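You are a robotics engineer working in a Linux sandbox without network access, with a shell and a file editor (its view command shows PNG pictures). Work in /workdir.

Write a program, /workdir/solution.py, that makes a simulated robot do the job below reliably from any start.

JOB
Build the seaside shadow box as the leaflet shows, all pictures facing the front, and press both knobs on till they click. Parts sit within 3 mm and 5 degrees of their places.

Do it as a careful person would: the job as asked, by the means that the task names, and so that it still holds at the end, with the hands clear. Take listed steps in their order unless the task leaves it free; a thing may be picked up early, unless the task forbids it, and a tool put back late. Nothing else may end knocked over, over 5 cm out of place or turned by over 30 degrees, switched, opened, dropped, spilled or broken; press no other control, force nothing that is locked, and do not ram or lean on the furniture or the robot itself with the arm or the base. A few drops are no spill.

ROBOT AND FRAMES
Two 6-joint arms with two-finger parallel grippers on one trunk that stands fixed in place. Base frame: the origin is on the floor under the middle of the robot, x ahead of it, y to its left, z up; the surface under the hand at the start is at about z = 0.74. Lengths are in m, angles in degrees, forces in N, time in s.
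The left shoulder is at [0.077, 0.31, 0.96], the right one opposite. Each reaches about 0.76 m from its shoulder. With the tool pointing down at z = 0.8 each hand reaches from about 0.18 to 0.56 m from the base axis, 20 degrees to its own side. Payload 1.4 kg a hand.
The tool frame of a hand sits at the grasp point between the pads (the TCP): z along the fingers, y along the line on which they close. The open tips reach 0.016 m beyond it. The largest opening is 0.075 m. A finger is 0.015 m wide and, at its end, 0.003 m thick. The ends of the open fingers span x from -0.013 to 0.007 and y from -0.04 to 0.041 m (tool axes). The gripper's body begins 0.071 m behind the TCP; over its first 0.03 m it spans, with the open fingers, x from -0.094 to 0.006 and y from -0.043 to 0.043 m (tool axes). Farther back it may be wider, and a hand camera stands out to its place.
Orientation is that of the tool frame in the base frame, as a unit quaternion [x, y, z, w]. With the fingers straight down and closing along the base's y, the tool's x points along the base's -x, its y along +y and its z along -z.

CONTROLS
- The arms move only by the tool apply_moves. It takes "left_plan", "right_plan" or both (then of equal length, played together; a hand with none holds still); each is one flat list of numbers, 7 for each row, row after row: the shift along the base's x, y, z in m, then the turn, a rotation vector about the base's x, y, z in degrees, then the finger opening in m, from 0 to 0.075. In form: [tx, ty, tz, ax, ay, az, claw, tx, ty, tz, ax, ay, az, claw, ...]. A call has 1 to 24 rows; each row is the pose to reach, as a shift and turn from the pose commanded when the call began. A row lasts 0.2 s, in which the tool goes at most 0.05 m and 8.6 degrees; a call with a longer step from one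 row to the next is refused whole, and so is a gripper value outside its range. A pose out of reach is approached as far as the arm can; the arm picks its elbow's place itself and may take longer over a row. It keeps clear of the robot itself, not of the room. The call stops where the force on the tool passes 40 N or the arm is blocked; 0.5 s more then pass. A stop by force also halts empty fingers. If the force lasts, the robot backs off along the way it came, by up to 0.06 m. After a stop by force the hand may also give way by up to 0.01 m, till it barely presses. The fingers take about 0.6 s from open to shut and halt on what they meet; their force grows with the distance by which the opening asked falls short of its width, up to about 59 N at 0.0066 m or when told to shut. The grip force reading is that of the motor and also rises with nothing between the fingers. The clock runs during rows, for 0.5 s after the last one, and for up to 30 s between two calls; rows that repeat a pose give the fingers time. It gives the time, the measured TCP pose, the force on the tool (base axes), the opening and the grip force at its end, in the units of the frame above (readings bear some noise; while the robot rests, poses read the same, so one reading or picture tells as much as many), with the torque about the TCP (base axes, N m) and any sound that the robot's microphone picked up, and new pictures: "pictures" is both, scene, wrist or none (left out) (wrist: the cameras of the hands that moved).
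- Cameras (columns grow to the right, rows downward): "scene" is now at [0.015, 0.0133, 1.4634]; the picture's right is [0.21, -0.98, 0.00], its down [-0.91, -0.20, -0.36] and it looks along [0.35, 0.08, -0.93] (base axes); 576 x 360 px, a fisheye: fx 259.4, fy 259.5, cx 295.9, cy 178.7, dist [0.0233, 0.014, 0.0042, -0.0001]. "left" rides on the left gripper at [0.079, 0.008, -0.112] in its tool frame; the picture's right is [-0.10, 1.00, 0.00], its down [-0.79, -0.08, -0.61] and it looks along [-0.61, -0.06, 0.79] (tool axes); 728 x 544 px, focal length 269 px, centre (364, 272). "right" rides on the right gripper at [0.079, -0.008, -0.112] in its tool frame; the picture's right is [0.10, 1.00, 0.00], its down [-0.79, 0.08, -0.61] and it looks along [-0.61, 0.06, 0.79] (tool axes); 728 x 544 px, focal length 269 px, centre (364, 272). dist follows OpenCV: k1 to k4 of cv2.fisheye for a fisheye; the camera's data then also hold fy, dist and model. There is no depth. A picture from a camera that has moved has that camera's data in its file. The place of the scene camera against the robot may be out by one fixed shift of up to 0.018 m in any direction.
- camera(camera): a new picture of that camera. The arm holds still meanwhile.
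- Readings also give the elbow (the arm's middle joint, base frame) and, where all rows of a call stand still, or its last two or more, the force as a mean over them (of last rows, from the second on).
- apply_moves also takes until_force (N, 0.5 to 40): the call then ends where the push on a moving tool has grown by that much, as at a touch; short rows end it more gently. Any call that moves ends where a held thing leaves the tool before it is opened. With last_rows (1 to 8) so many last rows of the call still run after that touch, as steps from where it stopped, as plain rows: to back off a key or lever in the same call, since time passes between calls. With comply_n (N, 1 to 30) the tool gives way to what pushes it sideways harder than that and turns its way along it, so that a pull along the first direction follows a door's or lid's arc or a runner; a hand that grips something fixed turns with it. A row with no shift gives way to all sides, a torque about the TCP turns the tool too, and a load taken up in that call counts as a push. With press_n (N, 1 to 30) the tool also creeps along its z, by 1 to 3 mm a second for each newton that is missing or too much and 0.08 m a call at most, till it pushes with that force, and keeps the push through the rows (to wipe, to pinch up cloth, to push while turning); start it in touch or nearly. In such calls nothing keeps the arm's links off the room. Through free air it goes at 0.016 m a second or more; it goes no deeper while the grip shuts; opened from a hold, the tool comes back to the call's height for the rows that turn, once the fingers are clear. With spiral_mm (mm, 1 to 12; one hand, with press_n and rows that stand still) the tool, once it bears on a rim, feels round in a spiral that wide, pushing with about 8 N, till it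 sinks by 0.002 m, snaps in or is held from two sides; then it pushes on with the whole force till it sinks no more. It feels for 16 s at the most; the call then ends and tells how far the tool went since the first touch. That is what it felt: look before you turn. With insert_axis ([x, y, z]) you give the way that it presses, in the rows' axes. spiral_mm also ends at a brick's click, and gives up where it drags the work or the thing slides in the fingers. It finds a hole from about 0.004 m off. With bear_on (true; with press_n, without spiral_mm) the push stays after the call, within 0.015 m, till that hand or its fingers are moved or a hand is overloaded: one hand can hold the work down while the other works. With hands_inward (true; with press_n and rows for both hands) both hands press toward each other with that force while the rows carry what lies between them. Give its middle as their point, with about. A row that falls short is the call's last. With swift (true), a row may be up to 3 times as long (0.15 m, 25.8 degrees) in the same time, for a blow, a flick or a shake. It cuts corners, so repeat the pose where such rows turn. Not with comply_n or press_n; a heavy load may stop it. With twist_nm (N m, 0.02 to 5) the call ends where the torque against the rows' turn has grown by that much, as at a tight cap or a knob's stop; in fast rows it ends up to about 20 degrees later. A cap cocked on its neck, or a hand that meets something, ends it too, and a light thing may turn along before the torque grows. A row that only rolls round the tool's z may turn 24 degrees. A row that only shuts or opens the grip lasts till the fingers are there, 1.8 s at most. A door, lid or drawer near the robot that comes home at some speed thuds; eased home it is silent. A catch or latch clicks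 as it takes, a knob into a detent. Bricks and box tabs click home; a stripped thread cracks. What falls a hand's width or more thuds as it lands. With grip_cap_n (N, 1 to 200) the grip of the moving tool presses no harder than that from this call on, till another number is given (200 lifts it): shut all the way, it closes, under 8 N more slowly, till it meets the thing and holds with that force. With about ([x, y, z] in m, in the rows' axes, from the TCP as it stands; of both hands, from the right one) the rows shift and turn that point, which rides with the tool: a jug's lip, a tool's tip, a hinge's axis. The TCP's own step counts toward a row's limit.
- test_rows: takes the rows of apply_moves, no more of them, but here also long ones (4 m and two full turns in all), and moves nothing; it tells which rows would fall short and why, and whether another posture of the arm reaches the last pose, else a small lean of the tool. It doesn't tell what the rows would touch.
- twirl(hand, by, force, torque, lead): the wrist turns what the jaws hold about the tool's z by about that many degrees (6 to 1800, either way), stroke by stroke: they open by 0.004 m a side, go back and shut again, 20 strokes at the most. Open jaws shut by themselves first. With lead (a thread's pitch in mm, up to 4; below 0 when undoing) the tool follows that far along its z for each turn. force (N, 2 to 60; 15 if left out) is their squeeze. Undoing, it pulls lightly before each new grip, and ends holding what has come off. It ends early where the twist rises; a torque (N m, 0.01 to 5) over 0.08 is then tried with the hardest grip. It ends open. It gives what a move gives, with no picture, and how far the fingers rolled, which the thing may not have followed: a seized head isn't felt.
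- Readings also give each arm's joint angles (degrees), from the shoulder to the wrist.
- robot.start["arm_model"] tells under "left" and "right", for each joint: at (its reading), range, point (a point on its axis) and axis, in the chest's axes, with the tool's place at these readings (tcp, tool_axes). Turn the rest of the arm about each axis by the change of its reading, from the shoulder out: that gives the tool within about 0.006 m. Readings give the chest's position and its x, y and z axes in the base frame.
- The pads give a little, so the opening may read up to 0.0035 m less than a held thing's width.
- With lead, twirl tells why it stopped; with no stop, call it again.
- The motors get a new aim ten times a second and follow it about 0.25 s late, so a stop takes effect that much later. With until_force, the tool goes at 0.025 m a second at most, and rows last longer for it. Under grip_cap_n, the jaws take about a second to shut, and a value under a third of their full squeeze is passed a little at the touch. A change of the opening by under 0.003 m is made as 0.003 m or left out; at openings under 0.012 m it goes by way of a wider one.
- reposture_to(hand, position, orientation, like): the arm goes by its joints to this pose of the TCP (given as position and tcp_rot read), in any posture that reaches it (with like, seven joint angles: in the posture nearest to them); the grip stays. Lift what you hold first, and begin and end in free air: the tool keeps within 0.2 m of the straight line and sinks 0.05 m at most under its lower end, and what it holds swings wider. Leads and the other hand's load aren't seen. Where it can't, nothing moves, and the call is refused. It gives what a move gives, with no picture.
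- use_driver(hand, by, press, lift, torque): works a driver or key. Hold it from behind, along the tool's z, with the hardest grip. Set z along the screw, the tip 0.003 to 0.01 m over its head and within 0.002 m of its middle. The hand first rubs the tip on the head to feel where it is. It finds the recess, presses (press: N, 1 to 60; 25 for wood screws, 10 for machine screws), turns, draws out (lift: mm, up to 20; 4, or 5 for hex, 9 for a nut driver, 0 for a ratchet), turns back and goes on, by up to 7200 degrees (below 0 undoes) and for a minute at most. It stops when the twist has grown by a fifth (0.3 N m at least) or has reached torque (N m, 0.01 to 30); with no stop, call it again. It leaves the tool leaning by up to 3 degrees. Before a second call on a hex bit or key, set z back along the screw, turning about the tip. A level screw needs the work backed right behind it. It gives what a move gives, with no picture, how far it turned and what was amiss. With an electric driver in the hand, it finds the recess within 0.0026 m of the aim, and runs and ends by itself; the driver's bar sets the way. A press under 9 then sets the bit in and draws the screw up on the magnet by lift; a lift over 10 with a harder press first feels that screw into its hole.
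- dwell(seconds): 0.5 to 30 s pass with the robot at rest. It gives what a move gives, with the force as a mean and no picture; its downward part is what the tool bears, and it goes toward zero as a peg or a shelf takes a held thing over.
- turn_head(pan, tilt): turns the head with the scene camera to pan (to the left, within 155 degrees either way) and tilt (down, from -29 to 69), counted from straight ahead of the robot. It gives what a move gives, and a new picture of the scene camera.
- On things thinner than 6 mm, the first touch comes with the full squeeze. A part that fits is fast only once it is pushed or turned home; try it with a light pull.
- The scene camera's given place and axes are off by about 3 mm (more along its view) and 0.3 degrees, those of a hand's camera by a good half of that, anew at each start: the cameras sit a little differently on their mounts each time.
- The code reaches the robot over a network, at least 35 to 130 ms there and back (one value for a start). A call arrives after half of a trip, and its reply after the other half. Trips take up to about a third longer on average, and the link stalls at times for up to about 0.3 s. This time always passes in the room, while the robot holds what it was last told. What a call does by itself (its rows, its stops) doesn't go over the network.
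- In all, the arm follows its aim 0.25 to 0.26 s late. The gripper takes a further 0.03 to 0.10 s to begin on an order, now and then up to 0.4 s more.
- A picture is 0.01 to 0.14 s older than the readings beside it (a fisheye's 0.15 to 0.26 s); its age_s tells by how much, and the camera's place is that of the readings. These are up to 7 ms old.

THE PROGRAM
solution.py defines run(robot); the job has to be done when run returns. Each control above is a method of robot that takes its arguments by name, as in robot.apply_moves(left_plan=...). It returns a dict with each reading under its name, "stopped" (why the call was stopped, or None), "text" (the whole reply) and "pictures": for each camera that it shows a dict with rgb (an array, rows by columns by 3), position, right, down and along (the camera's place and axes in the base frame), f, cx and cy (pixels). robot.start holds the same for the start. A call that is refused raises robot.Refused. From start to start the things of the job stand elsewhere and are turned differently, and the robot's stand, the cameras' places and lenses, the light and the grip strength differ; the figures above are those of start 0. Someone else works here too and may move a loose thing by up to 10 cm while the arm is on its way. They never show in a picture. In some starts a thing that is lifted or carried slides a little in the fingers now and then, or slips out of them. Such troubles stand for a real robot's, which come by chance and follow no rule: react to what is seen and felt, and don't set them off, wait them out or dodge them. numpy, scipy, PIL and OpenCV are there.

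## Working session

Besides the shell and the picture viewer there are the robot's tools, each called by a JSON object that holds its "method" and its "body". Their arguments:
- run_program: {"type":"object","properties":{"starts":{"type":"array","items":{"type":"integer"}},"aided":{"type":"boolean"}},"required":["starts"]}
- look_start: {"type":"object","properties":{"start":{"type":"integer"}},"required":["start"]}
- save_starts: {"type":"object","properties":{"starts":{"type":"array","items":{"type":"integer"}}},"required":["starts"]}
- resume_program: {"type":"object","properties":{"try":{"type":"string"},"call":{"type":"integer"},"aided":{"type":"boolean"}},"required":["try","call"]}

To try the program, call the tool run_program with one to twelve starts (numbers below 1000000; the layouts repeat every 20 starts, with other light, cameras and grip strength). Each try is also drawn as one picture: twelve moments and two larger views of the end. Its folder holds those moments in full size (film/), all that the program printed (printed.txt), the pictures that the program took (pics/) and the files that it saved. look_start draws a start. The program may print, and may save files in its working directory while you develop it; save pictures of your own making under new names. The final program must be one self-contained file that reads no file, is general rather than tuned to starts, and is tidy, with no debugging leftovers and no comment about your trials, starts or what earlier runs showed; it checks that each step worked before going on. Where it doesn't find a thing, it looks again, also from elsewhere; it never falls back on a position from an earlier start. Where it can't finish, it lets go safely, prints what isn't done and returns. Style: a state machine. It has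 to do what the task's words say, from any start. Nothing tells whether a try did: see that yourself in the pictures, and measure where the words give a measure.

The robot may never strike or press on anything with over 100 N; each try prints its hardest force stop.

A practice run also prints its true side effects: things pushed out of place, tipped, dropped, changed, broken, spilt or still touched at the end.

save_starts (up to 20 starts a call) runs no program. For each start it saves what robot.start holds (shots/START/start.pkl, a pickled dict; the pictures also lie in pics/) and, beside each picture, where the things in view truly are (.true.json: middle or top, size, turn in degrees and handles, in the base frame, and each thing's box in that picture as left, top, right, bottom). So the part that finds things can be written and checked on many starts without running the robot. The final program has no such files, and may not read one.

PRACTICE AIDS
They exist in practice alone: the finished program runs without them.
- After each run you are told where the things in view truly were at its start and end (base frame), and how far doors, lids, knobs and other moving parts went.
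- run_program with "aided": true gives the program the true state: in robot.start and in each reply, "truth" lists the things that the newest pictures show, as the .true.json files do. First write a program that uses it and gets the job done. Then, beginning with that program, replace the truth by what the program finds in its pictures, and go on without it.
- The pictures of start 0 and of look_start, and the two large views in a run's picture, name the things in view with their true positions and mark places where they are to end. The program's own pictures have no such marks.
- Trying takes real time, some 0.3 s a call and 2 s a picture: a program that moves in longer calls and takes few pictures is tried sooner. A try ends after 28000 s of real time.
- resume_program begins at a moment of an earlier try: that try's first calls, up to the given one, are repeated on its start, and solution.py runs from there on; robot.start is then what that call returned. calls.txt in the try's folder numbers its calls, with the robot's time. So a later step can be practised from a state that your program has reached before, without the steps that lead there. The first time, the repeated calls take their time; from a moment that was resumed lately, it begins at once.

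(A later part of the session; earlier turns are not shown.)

```bash
cd /workdir; mkdir -p dev; cat > dev/base.py <<'E'
import numpy as np, cv2, pickle
from scipy.spatial.transform import Rotation as Rot
def rz(a): return Rot.from_euler('z',a,degrees=True).as_matrix()
def ry(a): return Rot.from_euler('y',a,degrees=True).as_matrix()
def rx(a): return Rot.from_euler('x',a,degrees=True).as_matrix()
DOWN=np.diag([-1.,1,-1])
class Arm:
    def __init__(s,robot,side):
        s.r=robot;s.side=side;s.last=robot.start
        s.p,s.R=s.read();s.w=robot.start[side+'_width']
    def read(s,rep=None):
        rep=rep or s.last
        return np.array(rep[s.side+'_position']),Rot.from_quat(rep[s.side+'_tcp_rot']).as_matrix()
    def go(s,p=None,R=None,w=None,step=0.04,astep=8,hold=0,pictures=None,**kw):
        p=s.p if p is None else np.array(p,float);R=s.R if R is None else R;w=s.w if w is None else w
        rv=Rot.from_matrix(R@s.R.T).as_rotvec(degrees=True);d=p-s.p
        n=max(1,int(np.ceil(max(np.linalg.norm(d)/step,np.linalg.norm(rv)/astep))))
        fr=list(np.arange(1,n+1)/n)+[1.]*hold
        f0=0
        while fr:
            c,fr=fr[:24],fr[24:]
            plan=[]
            for f in c: plan+=list(d*(f-f0))+list(rv*(f-f0))+[w]
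            f0=c[-1]
            k=dict(kw)
            if pictures and not fr:k['pictures']=pictures
            s.last=s.r.apply_moves(**{s.side+'_plan':[float(x) for x in plan]},**k)
            if s.last['stopped']:
                print('STOP',s.last['stopped']);s.p,s.R=s.read();s.w=w;return s.last
        s.p,s.R,s.w=p,R,w
        return s.last
def save(name,obj): pickle.dump(obj,open(name,'wb'))
E
cat > dev/e1.py <<'E'
def run(robot):
    print(robot.start.get('truth'))
    R=Arm(robot,'right');L=Arm(robot,'left')
    out=[]
    def shot(a,p,Rm):
        rep=a.go(p,Rm,hold=2,pictures='wrist');out.append(rep)
        print(rep['text']);print('cmd',p)
    shot(R,[0.45,-0.10,1.0],ry(-15)@DOWN)
    shot(R,[0.55,-0.04,0.98],ry(-20)@DOWN)
    shot(R,[0.60,0.0,0.97],ry(-15)@DOWN)
    shot(R,[0.60,-0.12,0.97],ry(-15)@DOWN)
    shot(R,[0.60,-0.22,0.97],ry(-15)@DOWN)
    shot(R,[0.58,-0.16,0.90],ry(-15)@DOWN)
    shot(R,[0.58,-0.02,0.90],ry(-15)@DOWN)
    shot(R,[0.38,-0.117,0.92],DOWN)
    shot(R,[0.36,-0.117,0.90],ry(15)@DOWN)
    save('out.pkl',out)
E
cat dev/base.py dev/e1.py > solution.py
```

```text
(no output)
```

{"method": "run_program", "body": {"starts": [0], "aided": true}}

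```text
start 0: the program ran to its end; ended at 15 s after 9 calls; force stops 0; side effects: none; picture: runs/003_start0/film.png
truly, at the start (base frame, m): shadow box frame middle [0.357, -0.117, 0.8], turned 119.0 degrees; surf cutout middle [0.278, 0.306, 0.76], turned -92.0 degrees; beach hut cutout middle [0.274, 0.159, 0.77], turned -92.0 degrees; boat cutout middle [0.329, 0.157, 0.778], turned -92.0 degrees; wave cutout middle [0.333, 0.304, 0.765], turned -92.0 degrees; pier cutout middle [0.394, 0.315, 0.778], turned -92.0 degrees; lighthouse cutout middle [0.389, 0.145, 0.791], turned -92.0 degrees; big wheel cutout middle [0.391, 0.225, 0.791], turned -92.0 degrees; striped side panel middle [0.468, 0.304, 0.792], turned -92.0 degrees; striped side panel middle [0.465, 0.172, 0.792], turned -92.0 degrees; sky panel middle [0.501, -0.369, 0.792], turned -91.0 degrees; clear pane middle [0.446, -0.368, 0.792], turned -91.0 degrees; top frame middle [0.303, -0.344, 0.77], turned 141.0 degrees; corner knob middle [0.301, -0.481, 0.756], turned 65.0 degrees; corner knob middle [0.463, -0.497, 0.756], turned 167.0 degrees; cutout board middle [0.382, 0.241, 0.75], turned -92.0 degrees
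truly, at the end (base frame, m): shadow box frame middle [0.357, -0.117, 0.8], turned 119.0 degrees; surf cutout middle [0.278, 0.306, 0.76], turned -92.0 degrees; beach hut cutout middle [0.274, 0.159, 0.77], turned -92.0 degrees; boat cutout middle [0.329, 0.157, 0.778], turned -92.0 degrees; wave cutout middle [0.333, 0.304, 0.765], turned -92.0 degrees; pier cutout middle [0.394, 0.315, 0.778], turned -92.0 degrees; lighthouse cutout middle [0.389, 0.145, 0.791], turned -92.0 degrees; big wheel cutout middle [0.391, 0.225, 0.791], turned -92.0 degrees; striped side panel middle [0.468, 0.304, 0.792], turned -92.0 degrees; striped side panel middle [0.465, 0.172, 0.792], turned -92.0 degrees; sky panel middle [0.501, -0.369, 0.792], turned -91.0 degrees; clear pane middle [0.446, -0.368, 0.792], turned -91.0 degrees; top frame middle [0.303, -0.344, 0.77], turned 141.0 degrees; corner knob middle [0.301, -0.481, 0.756], turned 65.0 degrees; corner knob middle [0.463, -0.497, 0.756], turned 167.0 degrees; panel board middle [0.385, -0.396, 0.75], turned -91.0 degrees
eft_grip_force: 0.1
left_joint angles: [-30.6, 5.1, 0.0, 91.4, 83.1, 90.6, -30.6]
left_elbow: [0.0981, 0.322, 1.2229]
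right_position: [0.4675, -0.097, 0.9224]
right_tcp_rot: [-0.002, 0.989, 0.005, 0.148]
right_contact_force: [-3.8, -1.5, -1.9]
right_mean force: [-3.4, -1.38, -0.82]
right_wrist_torque: [0.0, -0.01, 0.03]
right_width: 0.075
right_grip_force: 0.1
right_joint angles: [26.7, 36.4, 0.0, 68.9, 59.1, 97.0, 25.5]
right_elbow: [0.218, -0.2209, 1.173]
right joints allow a turn about the tool's z of: [90.0, -150.0]
chest position: [0.0, -0.0002, 0.9601]
chest axes: [[1.0, 0.0, 0.0], [0.0, 1.0, 0.0], [0.0, 0.0, 1.0]]
head pan, tilt: [12.3, 68.8]
cmd [0.58, -0.02, 0.9]
time: 13.3
left_position: [0.2693, 0.452, 1.0143]
left_tcp_rot: [-0.001, 1.0, 0.006, 0.001]
left_contact_force: [-0.6, 0.2, -1.2]
left_mean force: [0.14, 0.23, -0.08]
left_wrist_torque: [-0.02, 0.0, 0.02]
left_width: 0.075
left_grip_force: 0.1
left_joint angles: [-30.6, 5.1, 0.0, 91.4, 83.1, 90.6, -30.6]
left_elbow: [0.0981, 0.322, 1.2229]
right_position: [0.2703, -0.1949, 0.941]
right_tcp_rot: [-0.001, 1.0, 0.0, 0.022]
right_contact_force: [1.0, 1.4, 1.0]
right_mean force: [1.07, 1.14, 0.61]
right_wrist_torque: [-0.02, -0.03, -0.03]
right_width: 0.075
right_grip_force: 0.1
right_joint angles: [23.1, -0.7, 0.0, 113.8, 64.6, 91.0, 23.0]
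right_elbow: [0.0749, -0.2931, 1.2241]
right joints allow a turn about the tool's z of: [100.0, -150.0]
chest position: [0.0, -0.0002, 0.9601]
chest axes: [[1.0, 0.0, 0.0], [0.0, 1.0, 0.0], [0.0, 0.0, 1.0]]
head pan, tilt: [12.3, 68.8]
cmd [0.38, -0.117, 0.92]
time: 14.8
left_position: [0.2693, 0.452, 1.0143]
left_tcp_rot: [-0.001, 1.0, 0.006, 0.001]
left_contact_force: [0.2, 0.0, -0.6]
left_mean force: [0.08, -0.06, -0.39]
left_wrist_torque: [0.04, -0.01, 0.02]
left_width: 0.075
left_grip_force: 0.1
left_joint angles: [-30.6, 5.1, 0.0, 91.4, 83.1, 90.6, -30.6]
left_elbow: [0.0981, 0.322, 1.2229]
right_position: [0.2455, -0.1966, 0.9222]
right_tcp_rot: [-0.001, 0.994, -0.002, -0.111]
right_contact_force: [-1.7, 0.3, -1.1]
right_mean force: [-2.4, -0.7, -0.95]
right_wrist_torque: [-0.03, -0.01, -0.06]
right_width: 0.075
right_grip_force: 0.1
right_joint angles: [21.4, 8.5, 0.0, 112.3, 71.1, 85.6, 20.9]
right_elbow: [0.1151, -0.2779, 1.2211]
right joints allow a turn about the tool's z of: [100.0, -150.0]
chest position: [0.0, -0.0002, 0.9601]
chest axes: [[1.0, 0.0, 0.0], [0.0, 1.0, 0.0], [0.0, 0.0, 1.0]]
head pan, tilt: [12.3, 68.8]
cmd [0.36, -0.117, 0.9]
```

```bash
cd /workdir; ls runs/003_start0 runs/003_start0/pics; cat runs/003_start0/calls.txt | cut -c1-300; grep -vE "^left_|^chest|^head" runs/003_start0/printed.txt | cut -c1-400 | head -90
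```

```text
runs/003_start0:
calls.txt
film
film.png
out.pkl
pics
printed.txt
solution.py

runs/003_start0/pics:
000_left.json
000_left.png
000_right.json
000_right.png
000_scene.json
000_scene.png
001_right.json
001_right.png
002_right.json
002_right.png
003_right.json
003_right.png
004_right.json
004_right.png
006_right.json
006_right.png
007_right.json
007_right.png
008_right.json
008_right.png
010_right.json
010_right.png
011_right.json
011_right.png
1 2.0 s apply_moves
2 3.1 s apply_moves
3 4.0 s apply_moves
4 5.7 s apply_moves
5 7.4 s apply_moves
6 9.1 s apply_moves
7 11.0 s apply_moves
8 13.3 s apply_moves
9 14.8 s apply_moves
[{'name': 'shadow box frame', 'centre': [0.357, -0.117, 0.8], 'size': [0.176, 0.124, 0.12], 'yaw': 119.0, 'tilt': 0, 'foot_top_z': [0.74, 0.859]}, {'name': 'surf cutout', 'centre': [0.278, 0.306, 0.76], 'size': [0.128, 0.004, 0.025], 'yaw': -92.0, 'tilt': 0, 'foot_top_z': [0.747, 0.772]}, {'name': 'beach hut cutout', 'centre': [0.274, 0.159, 0.77], 'size': [0.06, 0.004, 0.045], 'yaw': -92.0, 'tilt
time: 2.0
right_position: [0.4473, -0.1018, 1.005]
right_tcp_rot: [0.003, 0.992, 0.004, 0.13]
right_contact_force: [-1.8, -0.7, -0.9]
right_mean force: [-2.31, -0.97, -0.9]
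right_wrist_torque: [0.01, 0.05, 0.0]
right_width: 0.075
right_grip_force: 0.0
right_joint angles: [26.9, 36.3, 0.0, 49.9, 80.3, 96.3, 26.5]
right_elbow: [0.217, -0.22, 1.1728]
right joints allow a turn about the tool's z of: [90.0, -150.0]
cmd [0.45, -0.1, 1.0]
time: 3.1
right_position: [0.4833, -0.0814, 0.9885]
right_tcp_rot: [0.002, 0.991, -0.002, 0.136]
right_contact_force: [2.6, 1.8, 1.1]
right_wrist_torque: [0.0, 0.09, 0.03]
right_width: 0.075
right_grip_force: 0.1
right_joint angles: [27.5, 53.9, 0.0, 22.3, 90.0, 97.4, 26.8]
right_elbow: [0.267, -0.192, 1.116]
right hand out of reach, approached as far as the arm can: row 2 (row 2: joint 4 at its end (1 is at the shoulder); short by 0.037 m and 1.0 degrees)
right joints allow a turn about the tool's z of: [90.0, -10.0]
cmd [0.55, -0.04, 0.98]
time: 4.0
right_position: [0.4867, -0.0787, 0.9809]
right_tcp_rot: [0.001, 0.991, -0.003, 0.135]
right_contact_force: [3.2, 1.9, 0.7]
right_wrist_torque: [0.02, 0.07, 0.01]
right_width: 0.075
right_grip_force: 0.1
right_joint angles: [27.6, 55.2, 0.0, 21.7, 89.5, 97.4, 26.8]
right_elbow: [0.2699, -0.1899, 1.1111]
right hand out of reach, approached as far as the arm can: row 1 (row 1: joint 4 at its end (1 is at the shoulder); short by 0.03 m and 3.0 degrees)
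right joints allow a turn about the tool's z of: [90.0, -10.0]
cmd [0.6, 0.0, 0.97]
time: 5.7
right_position: [0.4865, -0.1963, 0.9952]
right_tcp_rot: [0.003, 0.987, 0.0, 0.159]
right_contact_force: [-6.2, -1.1, -2.4]
right_mean force: [-0.21, -0.2, -0.78]
right_wrist_torque: [-0.02, -0.03, -0.02]
right_width: 0.075
right_grip_force: 0.1
right_joint angles: [14.0, 31.9, 0.0, 59.6, 70.7, 94.4, 13.7]
right_elbow: [0.215, -0.2609, 1.1839]
right joints allow a turn about the tool's z of: [100.0, -130.0]
cmd [0.6, -0.12, 0.97]
time: 7.4
right_position: [0.4878, -0.2989, 0.9839]
right_tcp_rot: [0.004, 0.99, -0.003, 0.139]
right_contact_force: [1.3, -0.3, -0.7]
right_mean force: [1.33, 0.19, 0.02]
right_wrist_torque: [-0.01, 0.01, 0.01]
right_width: 0.075
right_grip_force: 0.1
right_joint angles: [0.3, 30.7, 0.0, 63.9, 69.4, 90.5, 0.6]
right_elbow: [0.2151, -0.2989, 1.1871]
right joints allow a turn about the tool's z of: [120.0, -120.0]
cmd [0.6, -0.22, 0.97]
time: 9.1
right_position: [0.4683, -0.2382, 0.9155]
right_tcp_rot: [0.0, 0.99, 0.003, 0.14]
right_contact_force: [2.8, -0.2, 0.3]
right_mean force: [3.84, 0.85, 0.13]
right_wrist_torque: [0.02, 0.04, 0.06]
right_width: 0.075
right_grip_force: 0.1
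right_joint angles: [8.6, 26.8, 0.0, 85.4, 51.8, 92.0, 8.3]
right_elbow: [0.1971, -0.2791, 1.1961]
right joints allow a turn about the tool's z of: [110.0, -130.0]
cmd [0.58, -0.16, 0.9]
time: 11.0
right_position: [0.4675, -0.097, 0.9224]
right_tcp_rot: [-0.002, 0.989, 0.005, 0.148]
right_contact_force: [-3.8, -1.5, -1.9]
right_mean force: [-3.4, -1.38, -0.82]
right_wrist_torque: [0.0, -0.01, 0.03]
right_width: 0.075
right_grip_force: 0.1
right_joint angles: [26.7, 36.4, 0.0, 68.9, 59.1, 97.0, 25.5]
right_elbow: [0.218, -0.2209, 1.173]
right joints allow a turn about the tool's z of: [90.0, -150.0]
cmd [0.58, -0.02, 0.9]
time: 13.3
right_position: [0.2703, -0.1949, 0.941]
right_tcp_rot: [-0.001, 1.0, 0.0, 0.022]
right_contact_force: [1.0, 1.4, 1.0]
right_mean force: [1.07, 1.14, 0.61]
```

View /workdir/runs/003_start0/film.png

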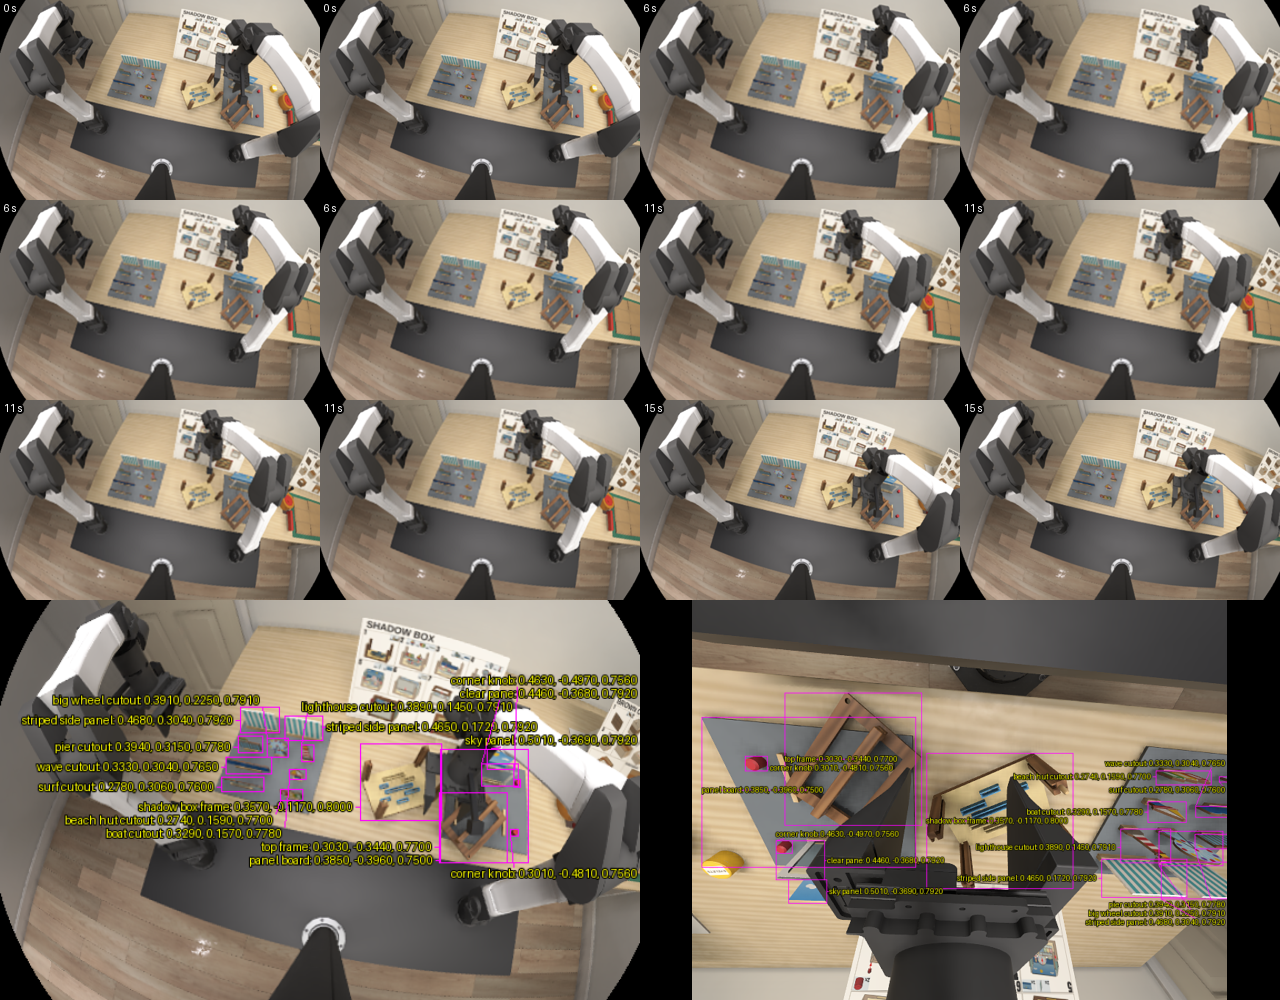

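```bash
cd /workdir; python3 -c "
import pickle,cv2,numpy as np
o=pickle.load(open('runs/003_start0/out.pkl','rb'))
print(o[0].keys())
ims=[r['pictures']['right']['rgb'][::-1,::-1] for r in o]
g=np.vstack([np.hstack([ims[0],ims[2]]),np.hstack([ims[3],ims[6]])])
cv2.imwrite('v/a.png',g[...,::-1])
"
```

```text
dict_keys(['stopped', 'text', 'time', 'left_position', 'left_tcp_rot', 'left_contact_force', 'left_mean force', 'left_wrist_torque', 'left_width', 'left_grip_force', 'left_joint angles', 'left_elbow', 'right_position', 'right_tcp_rot', 'right_contact_force', 'right_mean force', 'right_wrist_torque', 'right_width', 'right_grip_force', 'right_joint angles', 'right_elbow', "right joints allow a turn about the tool's z of", 'chest position', 'chest axes', 'head pan, tilt', 'truth', 'pictures'])
```

View /workdir/v/a.png

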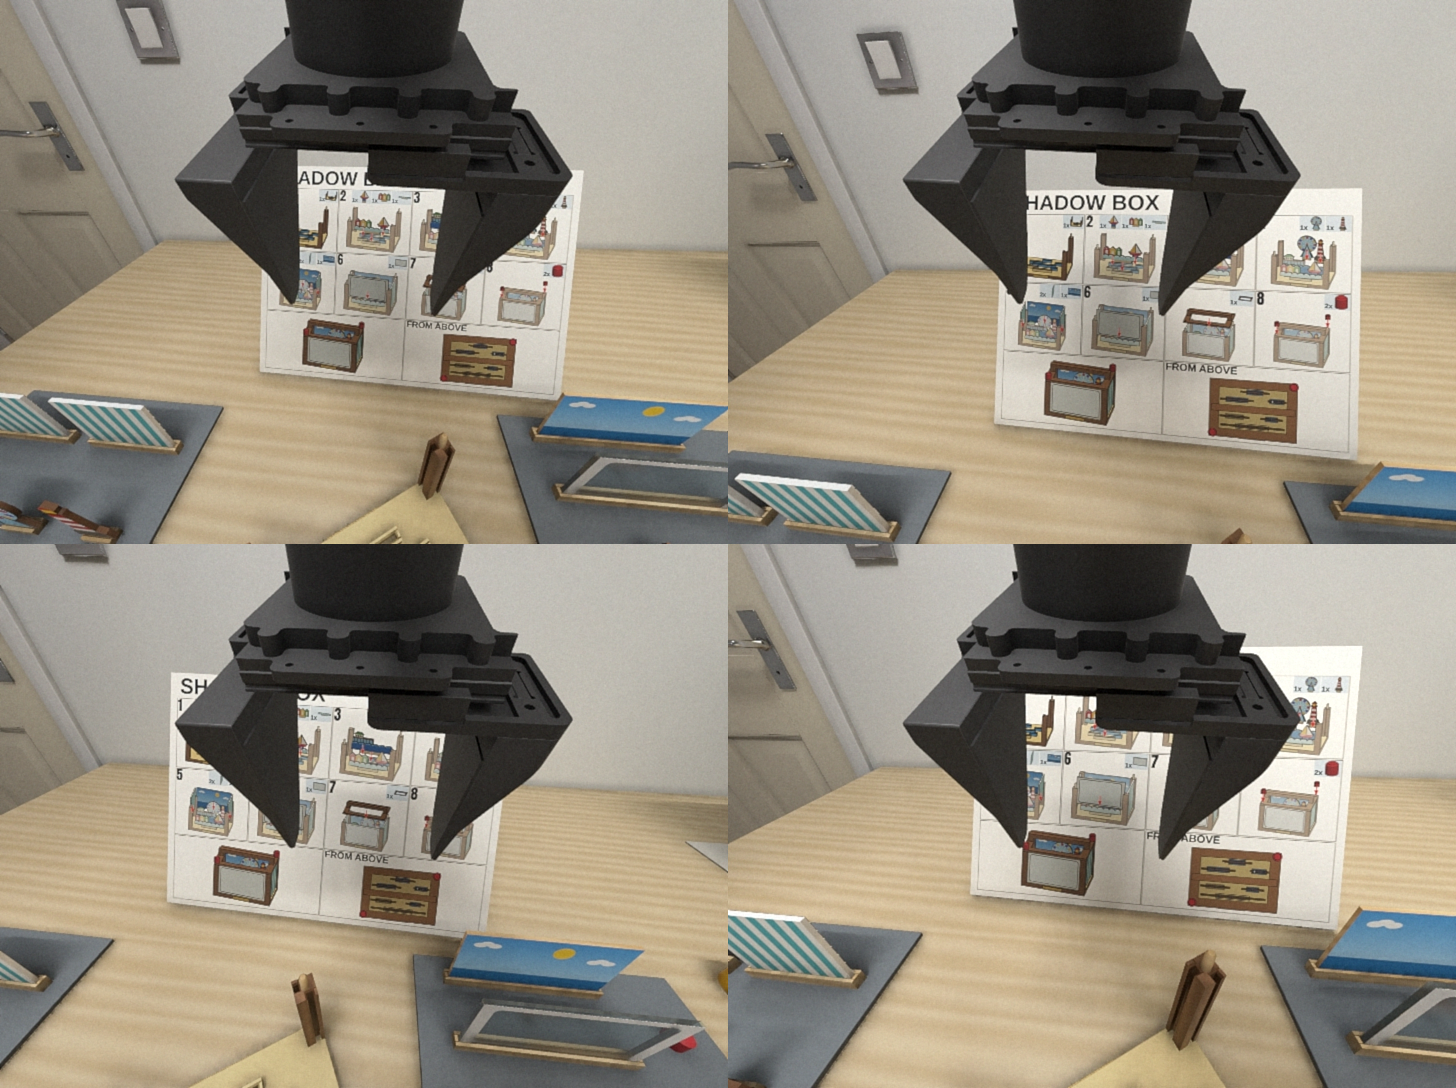

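```bash
cd /workdir; cat > dev/kin.py <<'E'
class Kin:
    def __init__(s,start,side):
        m=start['arm_model'][side];k=[0,1,3,4,5,6]
        s.k=k
        s.at=np.array(m['at'])[k];s.rng=np.array(m['range'])[k]
        s.pt=np.array(m['point'])[k]+start['chest position'];s.ax=np.array(m['axis'])[k]
        s.ax/=np.linalg.norm(s.ax,axis=1)[:,None]
        s.p0=np.array(m['tcp'])+start['chest position'];s.R0=Rot.from_matrix(np.array(m['tool_axes']).T).as_matrix()
    def fk(s,q,jac=False):
        R=np.eye(3);t=np.zeros(3);A=[];P=[]
        for i in range(6):
            A.append(R@s.ax[i]);P.append(R@s.pt[i]+t)
            Ri=cv2.Rodrigues(s.ax[i]*np.radians(q[i]-s.at[i]))[0]
            t=R@(s.pt[i]-Ri@s.pt[i])+t;R=R@Ri
        p=R@s.p0+t;Rt=R@s.R0
        if not jac:return p,Rt
        A=np.array(A);P=np.array(P)
        return p,Rt,np.vstack([np.cross(A,p-P).T,A.T])
    def ik(s,p,R,q=None,margin=0):
        q=s.at.copy() if q is None else np.array(q,float)
        for it in range(60):
            pp,RR,J=s.fk(q,True)
            e=np.r_[p-pp,0.2*cv2.Rodrigues(R@RR.T)[0].ravel()];J=J*np.array([1,1,1,.2,.2,.2])[:,None]
            if np.linalg.norm(e)<1e-5:break
            dq=np.degrees(J.T@np.linalg.solve(J@J.T+1e-5*np.eye(6),e))
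            dq*=min(1,25/np.abs(dq).max())
            q=np.clip(q+dq,s.rng[:,0]+margin,s.rng[:,1]-margin)
        return q,np.linalg.norm(e)
E
cat dev/base.py dev/kin.py > lib0.py; python3 -c "
from lib0 import *
st=pickle.load(open('shots/0/start.pkl','rb'))
K=Kin(st,'right')
o=pickle.load(open('runs/003_start0/out.pkl','rb'))
for r in o:
    q=np.array(r['right_joint angles'])[K.k]
    p,R=K.fk(q);print(np.round((p-r['right_position'])*1000,1),np.round(Rot.from_matrix(R@Rot.from_quat(r['right_tcp_rot']).as_matrix().T).as_rotvec(degrees=True),2))
np.set_printoptions(precision=1,suppress=True)
# reach table: tool down, radial distance from joint 1, z
for yaw in (0,90):
  print('yaw',yaw)
  for z in (0.76,0.8,0.85,0.9,0.95,1.0):
    ok=[x for x in np.arange(0.1,0.8,0.01) if K.ik(np.array([x,-0.3,z]),rz(yaw)@DOWN)[1]<1e-3]
    print(z,round(min(ok),2),round(max(ok),2))
for tilt in (15,30,45,60):
  for z in (0.8,0.9,1.0):
    ok=[x for x in np.arange(0.1,0.9,0.01) if K.ik(np.array([x,-0.3,z]),ry(-tilt)@DOWN)[1]<1e-3]
    print(tilt,z,round(min(ok),2),round(max(ok),2))
# triangulate leaflet corners
def ray(c,u,v):
    u=727-u;v=543-v
    d=c['along']+c['right']*(u-c['cx'])/c['f']+c['down']*(v-c['cy'])/c['f'];return c['position'],d/np.linalg.norm(d)
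def tri(rs):
    A=sum(np.eye(3)-np.outer(d,d) for _,d in rs);b=sum((np.eye(3)-np.outer(d,d))@p for p,d in rs);return np.linalg.solve(A,b)
C=[r['pictures']['right'] for r in o]
np.set_printoptions(precision=3)
print(tri([ray(C[0],260,372),ray(C[2],995-728,424),ray(C[3],167,902-544),ray(C[6],971-728,893-544)]))
print(tri([ray(C[0],583,171),ray(C[2],1362-728,189),ray(C[6],1362-728,646-544)]))
print(tri([ray(C[0],560,400),ray(C[2],1358-728,459),ray(C[6],1340-728,928-544),ray(C[3],487,935-544)]))
"
```

```text
[-0.1 -0.5  0. ] [-0.    0.07  0.  ]
[ 0.  -0.4  0. ] [-0.04  0.01  0.03]
[-0.2 -0.4 -0. ] [-0.    0.07  0.03]
[-0.2 -0.   0.5] [ 0.03 -0.01 -0.03]
[-0.1 -0.   0.3] [-0.04 -0.02  0.09]
[-0.1  0.3  0.1] [ 0.04 -0.02  0.03]
[-0.   0.2  0.3] [ 0.03 -0.03  0.01]
[0.1 0.  0.2] [-0.02  0.01 -0.03]
[ 0.3 -0.2  0.1] [ 0.02 -0.07 -0.07]
yaw 0
0.76 0.12 0.55
0.8 0.1 0.54
0.85 0.1 0.53
0.9 0.1 0.51
0.95 0.1 0.47
1.0 0.15 0.41
yaw 90
0.76 0.15 0.59
0.8 0.1 0.58
0.85 0.1 0.57
0.9 0.1 0.55
0.95 0.12 0.51
1.0 0.19 0.45
15 0.8 0.12 0.61
15 0.9 0.1 0.58
15 1.0 0.13 0.52
30 0.8 0.21 0.67
30 0.9 0.1 0.65
30 1.0 0.11 0.6
45 0.8 0.3 0.73
45 0.9 0.17 0.71
45 1.0 0.1 0.67
60 0.8 0.36 0.78
60 0.9 0.24 0.77
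60 1.0 0.17 0.74
[ 0.481 -0.016  0.865]
[ 0.649 -0.314  0.998]
[ 0.502 -0.302  0.83 ]
```

```bash
cd /workdir; cat > dev/cam.py <<'E'
def rays(c,uv):
    uv=np.atleast_2d(np.array(uv,float))
    x=(uv[:,0]-c['cx'])/c['f'];y=(uv[:,1]-c['cy'])/c.get('fy',c['f'])
    if c.get('model')=='fisheye':
        td=np.hypot(x,y)+1e-12;t=td.copy();k=c['dist']
        for _ in range(8): t=td/(1+k[0]*t**2+k[1]*t**4+k[2]*t**6+k[3]*t**8)
        d=np.c_[x/td*np.sin(t),y/td*np.sin(t),np.cos(t)]
    else: d=np.c_[x,y,np.ones_like(x)]
    return d@np.array([c['right'],c['down'],c['along']])
def onz(c,uv,z):
    d=rays(c,uv);return c['position']+d*((z-c['position'][2])/d[:,2])[:,None]
def proj(c,P):
    Q=(np.atleast_2d(P)-c['position'])@np.array([c['right'],c['down'],c['along']]).T
    if c.get('model')=='fisheye':
        r=np.hypot(Q[:,0],Q[:,1])+1e-12;t=np.arctan2(r,Q[:,2]);k=c['dist']
        s=t*(1+k[0]*t**2+k[1]*t**4+k[2]*t**6+k[3]*t**8)/r
    else: s=1/Q[:,2]
    return np.c_[c['cx']+c['f']*Q[:,0]*s,c['cy']+c.get('fy',c['f'])*Q[:,1]*s]
E
cat dev/base.py dev/kin.py dev/cam.py > lib0.py; python3 -c "
from lib0 import *
st=pickle.load(open('shots/2/start.pkl','rb'))
c=st['pictures']['scene']
print(onz(c,[[1438-1152,192],[1545-1152,195]],0.74))
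st=pickle.load(open('shots/8/start.pkl','rb'))
c=st['pictures']['scene']
print(onz(c,[[1429-1152,937-720],[1545-1152,955-720]],0.74))
st=pickle.load(open('shots/0/start.pkl','rb'))
c=st['pictures']['scene']
print(onz(c,[[312,102]],0.74))
st=pickle.load(open('shots/7/start.pkl','rb'))
c=st['pictures']['scene']
print(onz(c,[[822-576,910-720]],0.74))
"; grep -E "==|striped|sky" tab.txt | cut -c1-80 | awk '{printf "%s%s", $0, (/==/?"\n":"\n")}' | grep -v == | awk '{print $(NF-7), $(NF-6),$(NF-5),$(NF-4),$1}' | head -0; python3 - <<'E'
import json,numpy as np
for s in range(20):
    th={}
    for c in ('scene','right','left'):
        for t in json.load(open(f'/workdir/shots/{s}/pics/000_{c}.true.json'))['things']:
            th[(t['name'],tuple(t['centre']))]=t
    o=''
    for k,t in sorted(th.items()):
        if k[0].split()[0] in('striped','sky','shadow','lighthouse','beach'):
            c=np.array(t['centre'][:2]);dl=np.linalg.norm(c-[.06,.3]);dr=np.linalg.norm(c-[.06,-.3])
            o+=' %s(%.2f,%.2f|%.2f %.2f)'%(k[0][:3],c[0],c[1],dl,dr)
    print(s,o)
E
```

```text
[[ 0.5093256   0.09367604  0.74      ]
 [ 0.53468353 -0.28156185  0.74      ]]
[[ 0.62557221  0.29478093  0.74      ]
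 [ 0.66943465 -0.14633453  0.74      ]]
[[0.58253392 0.0791545  0.74      ]]
[[0.4986915  0.18405222 0.74      ]]
0  bea(0.27,0.16|0.26 0.51) lig(0.39,0.14|0.36 0.55) sha(0.36,-0.12|0.51 0.35) sky(0.50,-0.37|0.80 0.45) str(0.47,0.17|0.42 0.62) str(0.47,0.30|0.41 0.73)
1  bea(0.38,0.09|0.39 0.51) lig(0.50,0.08|0.49 0.58) sha(0.53,-0.14|0.64 0.49) sky(0.59,-0.40|0.88 0.54) str(0.57,0.10|0.55 0.65) str(0.58,0.24|0.52 0.75)
2  bea(0.24,0.10|0.27 0.44) lig(0.35,0.09|0.36 0.49) sha(0.38,-0.08|0.50 0.39) sky(0.46,-0.39|0.80 0.41) str(0.42,0.26|0.36 0.66) str(0.42,0.12|0.40 0.56)
3  bea(0.29,0.10|0.31 0.47) lig(0.41,0.10|0.41 0.53) sha(0.44,-0.12|0.57 0.42) sky(0.47,-0.41|0.83 0.43) str(0.48,0.26|0.42 0.70) str(0.48,0.13|0.46 0.60)
4  bea(0.34,0.27|0.28 0.63) lig(0.46,0.25|0.40 0.68) sha(0.46,0.09|0.45 0.56) sky(0.52,-0.20|0.68 0.47) str(0.53,0.28|0.47 0.75) str(0.53,0.41|0.49 0.86)
5  bea(0.28,0.17|0.25 0.52) lig(0.39,0.16|0.36 0.57) sha(0.42,-0.07|0.52 0.43) sky(0.50,-0.28|0.73 0.44) str(0.47,0.19|0.42 0.63) str(0.47,0.32|0.41 0.74)
6  bea(0.38,0.06|0.40 0.48) lig(0.50,0.05|0.50 0.56) sha(0.51,-0.17|0.65 0.47) sky(0.58,-0.41|0.88 0.53) str(0.57,0.21|0.51 0.72) str(0.57,0.08|0.56 0.64)
7  bea(0.24,0.17|0.22 0.50) lig(0.35,0.16|0.33 0.55) sha(0.39,-0.06|0.48 0.41) sky(0.43,-0.34|0.74 0.37) str(0.42,0.33|0.36 0.72) str(0.43,0.20|0.38 0.62)
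8  bea(0.33,0.25|0.27 0.61) lig(0.44,0.23|0.39 0.65) sha(0.47,0.07|0.47 0.56) sky(0.56,-0.22|0.72 0.50) str(0.52,0.26|0.46 0.72) str(0.52,0.39|0.47 0.83)
9  bea(0.33,0.25|0.28 0.62) lig(0.45,0.24|0.39 0.67) sha(0.46,-0.01|0.50 0.49) sky(0.54,-0.29|0.76 0.48) str(0.52,0.41|0.47 0.84) str(0.52,0.27|0.46 0.74)
10  bea(0.38,0.12|0.36 0.52) lig(0.49,0.11|0.47 0.59) sha(0.47,-0.10|0.57 0.46) sky(0.58,-0.40|0.87 0.53) str(0.56,0.27|0.50 0.76) str(0.56,0.14|0.53 0.67)
11  bea(0.34,0.15|0.32 0.54) lig(0.46,0.15|0.42 0.60) sha(0.48,-0.04|0.54 0.49) sky(0.55,-0.32|0.79 0.49) str(0.52,0.32|0.46 0.77) str(0.53,0.19|0.48 0.68)
12  bea(0.34,0.22|0.30 0.59) lig(0.46,0.22|0.41 0.65) sha(0.50,-0.00|0.53 0.53) sky(0.53,-0.31|0.77 0.47) str(0.53,0.38|0.48 0.83) str(0.54,0.25|0.48 0.73)
13  bea(0.33,0.24|0.27 0.60) lig(0.44,0.23|0.39 0.66) sha(0.45,0.07|0.45 0.54) sky(0.52,-0.19|0.67 0.47) str(0.51,0.40|0.46 0.83) str(0.52,0.27|0.46 0.73)
14  bea(0.32,0.13|0.31 0.50) lig(0.43,0.12|0.42 0.56) sha(0.46,-0.13|0.59 0.43) sky(0.54,-0.41|0.86 0.49) str(0.51,0.14|0.48 0.63) str(0.52,0.27|0.46 0.73)
15  bea(0.38,0.17|0.34 0.57) lig(0.49,0.17|0.45 0.64) sha(0.51,-0.03|0.56 0.53) sky(0.60,-0.30|0.81 0.54) str(0.56,0.34|0.50 0.81) str(0.57,0.20|0.52 0.72)
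16  bea(0.33,0.19|0.29 0.56) lig(0.44,0.17|0.40 0.61) sha(0.49,-0.03|0.55 0.51) sky(0.53,-0.34|0.79 0.47) str(0.52,0.20|0.47 0.68) str(0.53,0.33|0.47 0.78)
17  bea(0.32,0.13|0.31 0.50) lig(0.43,0.11|0.42 0.55) sha(0.46,-0.07|0.54 0.46) sky(0.53,-0.36|0.81 0.47) str(0.51,0.13|0.48 0.62) str(0.52,0.26|0.47 0.73)
18  bea(0.27,0.21|0.23 0.55) lig(0.39,0.19|0.35 0.59) sha(0.37,-0.02|0.45 0.42) sky(0.49,-0.32|0.76 0.43) str(0.46,0.21|0.41 0.65) str(0.47,0.34|0.42 0.76)
19  bea(0.39,0.24|0.34 0.64) lig(0.51,0.23|0.45 0.70) sha(0.58,0.06|0.58 0.63) sky(0.57,-0.23|0.74 0.52) str(0.58,0.26|0.52 0.77) str(0.58,0.40|0.53 0.87)
```

```bash
cd /workdir; python3 -c "
from lib0 import *
st=pickle.load(open('shots/8/start.pkl','rb'))
c=st['pictures']['scene']
B=onz(c,[[1429-1152,937-720],[1545-1152,955-720]],0.74)
e=(B[1]-B[0]);print(np.linalg.norm(e));e/=np.linalg.norm(e)
for b,uv in zip(B,[[1436-1152,856-720],[1556-1152,871-720]]):
    d=rays(c,uv)[0];t=(b-c['position'])@e/(d@e);print(c['position']+d*t-b)
    for t in np.arange(0.75,1,0.03): P=c['position']+d*t-b;print('   ',P.round(3),np.linalg.norm(P).round(3),(P@e).round(3))
"
cat > dev/e2.py <<'E'
def run(robot):
    R=Arm(robot,'right');L=Arm(robot,'left');KR=Kin(robot.start,'right');KL=Kin(robot.start,'left')
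    out=[]
    def shot(a,p,Rm,pic='wrist'):
        K=KR if a is R else KL
        if K.ik(np.array(p),Rm,margin=2)[1]>1e-3: print('unreach',p);return
        rep=a.go(p,Rm,hold=2,pictures=pic)
        if pic:out.append(rep)
    shot(L,[0.3,0.35,1.0],DOWN,None)
    shot(R,[0.35,-0.2,1.0],ry(-45)@DOWN,None)
    for z,x in ((0.99,0.575),(0.91,0.535)):
        for y in ((-0.18,-0.08,0.03,0.13) if z>0.95 else (0.13,0.03,-0.08,-0.18)):
            shot(R,[x-0.0*y,y,z],ry(-45)@DOWN)
    shot(R,[0.5,-0.12,0.90],ry(-15)@DOWN)
    shot(R,[0.5,0.03,0.90],ry(-15)@DOWN)
    shot(R,[0.4,-0.1,0.95],ry(-15)@DOWN)
    save('out.pkl',out)
E
cat lib0.py dev/e2.py > solution.py
```

```text
0.443290831759542
[0.14034374 0.01395512 0.27289919]
    [ 0.012 -0.036  0.36 ] 0.362 0.037
    [ 0.035 -0.027  0.344] 0.347 0.03
    [ 0.059 -0.018  0.328] 0.334 0.023
    [ 0.083 -0.008  0.312] 0.323 0.017
    [0.106 0.001 0.296] 0.315 0.01
    [0.13 0.01 0.28] 0.309 0.003
    [0.153 0.019 0.264] 0.306 -0.004
    [0.177 0.028 0.248] 0.306 -0.011
    [0.201 0.037 0.232] 0.309 -0.017
[0.22843443 0.02271444 0.22118216]
    [0.003 0.063 0.364] 0.37 -0.063
    [0.028 0.059 0.348] 0.354 -0.056
    [0.053 0.054 0.333] 0.341 -0.049
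    [0.078 0.05  0.317] 0.33 -0.042
    [0.103 0.045 0.301] 0.321 -0.035
    [0.128 0.041 0.285] 0.315 -0.028
    [0.153 0.036 0.269] 0.312 -0.021
    [0.178 0.032 0.253] 0.311 -0.014
    [0.203 0.027 0.237] 0.314 -0.007
```

{"method": "run_program", "body": {"starts": [7], "aided": true}}

```text
start 7: the program ran to its end; ended at 17 s after 9 calls; force stops 0; side effects: none; picture: runs/004_start7/film.png
truly, at the start (base frame, m): shadow box frame middle [0.385, -0.056, 0.8], turned 139.0 degrees; surf cutout middle [0.233, 0.314, 0.76], turned -87.0 degrees; beach hut cutout middle [0.24, 0.167, 0.77], turned -87.0 degrees; boat cutout middle [0.295, 0.17, 0.778], turned -87.0 degrees; wave cutout middle [0.288, 0.317, 0.765], turned -87.0 degrees; pier cutout middle [0.347, 0.332, 0.778], turned -87.0 degrees; lighthouse cutout middle [0.355, 0.163, 0.791], turned -87.0 degrees; big wheel cutout middle [0.351, 0.243, 0.791], turned -87.0 degrees; striped side panel middle [0.422, 0.327, 0.792], turned -87.0 degrees; striped side panel middle [0.429, 0.195, 0.792], turned -87.0 degrees; sky panel middle [0.433, -0.336, 0.792], turned -83.0 degrees; clear pane middle [0.379, -0.343, 0.792], turned -83.0 degrees; top frame middle [0.238, -0.275, 0.761], turned 172.0 degrees; corner knob middle [0.277, -0.491, 0.756], turned -63.0 degrees; corner knob middle [0.315, -0.487, 0.756], turned -83.0 degrees; cutout board middle [0.341, 0.257, 0.75], turned -87.0 degrees
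truly, at the end (base frame, m): shadow box frame middle [0.385, -0.056, 0.8], turned 139.0 degrees; surf cutout middle [0.233, 0.314, 0.76], turned -87.0 degrees; beach hut cutout middle [0.24, 0.167, 0.77], turned -87.0 degrees; boat cutout middle [0.295, 0.17, 0.778], turned -87.0 degrees; wave cutout middle [0.288, 0.317, 0.765], turned -87.0 degrees; pier cutout middle [0.347, 0.332, 0.778], turned -87.0 degrees; lighthouse cutout middle [0.355, 0.163, 0.791], turned -87.0 degrees; big wheel cutout middle [0.351, 0.243, 0.791], turned -87.0 degrees; striped side panel middle [0.422, 0.327, 0.792], turned -87.0 degrees; striped side panel middle [0.429, 0.195, 0.792], turned -87.0 degrees; sky panel middle [0.433, -0.336, 0.792], turned -83.0 degrees; clear pane middle [0.379, -0.343, 0.792], turned -83.0 degrees; top frame middle [0.238, -0.275, 0.761], turned 172.0 degrees; shadow box leaflet middle [0.617, -0.035, 0.873], turned -88.0 degrees; cutout board middle [0.341, 0.257, 0.75], turned -87.0 degrees; panel board middle [0.323, -0.38, 0.75], turned -83.0 degrees
unreach [0.575, 0.03, 0.99]
unreach [0.575, 0.13, 0.99]
unreach [0.535, 0.13, 0.91]
unreach [0.5, 0.03, 0.9]
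```

```bash
cd /workdir; python3 -c "
import pickle,cv2,numpy as np
o=pickle.load(open('runs/004_start7/out.pkl','rb'))
ims=[r['pictures']['right']['rgb'][::-1,::-1] for r in o]
print(len(ims))
g=np.vstack([np.hstack([ims[0],ims[1]]),np.hstack([ims[2],ims[3]]),np.hstack([ims[4],ims[5]])])
cv2.imwrite('v/a.png',g[...,::-1])
"
```

```text
7
```

View /workdir/v/a.png

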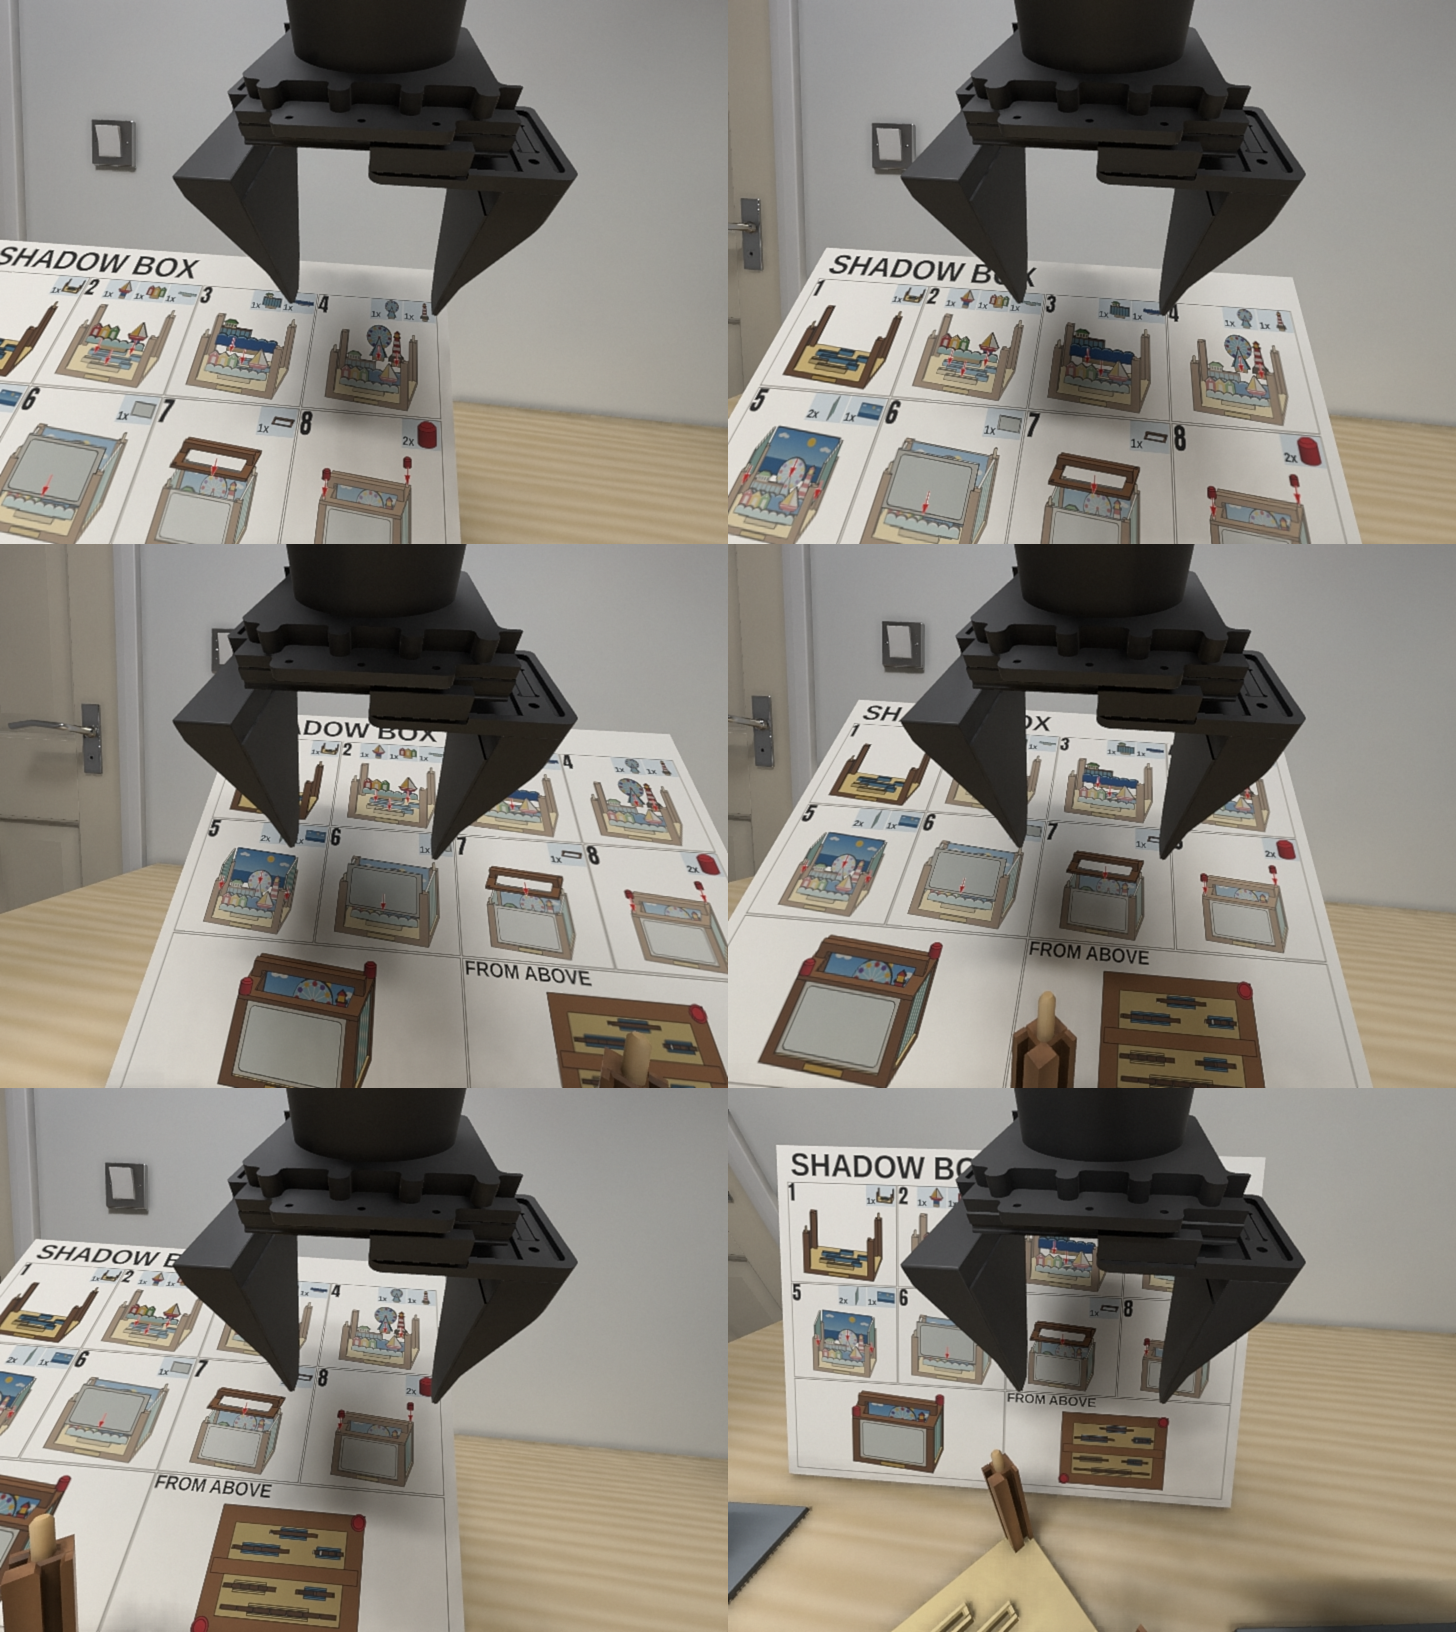

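```bash
cd /workdir; python3 -c "
import pickle,cv2,numpy as np
o=pickle.load(open('runs/004_start7/out.pkl','rb'))
ims=[r['pictures']['right']['rgb'][::-1,::-1] for r in o]
a=cv2.resize(ims[1][260:544,0:620],None,fx=2.6,fy=2.6,interpolation=cv2.INTER_CUBIC)
b=cv2.resize(ims[4][400:544,160:400],None,fx=3.4,fy=3.4,interpolation=cv2.INTER_CUBIC)
c=cv2.resize(ims[2][280:544,180:400],None,fx=2.6,fy=2.6,interpolation=cv2.INTER_CUBIC)
g=np.zeros((a.shape[0]+c.shape[0],a.shape[1],3),np.uint8);g[:a.shape[0]]=a;g[a.shape[0]:a.shape[0]+b.shape[0],:b.shape[1]]=b;g[a.shape[0]:,900:900+c.shape[1]]=c
cv2.imwrite('v/a.png',g[...,::-1])
"
```

```text
(no output)
```

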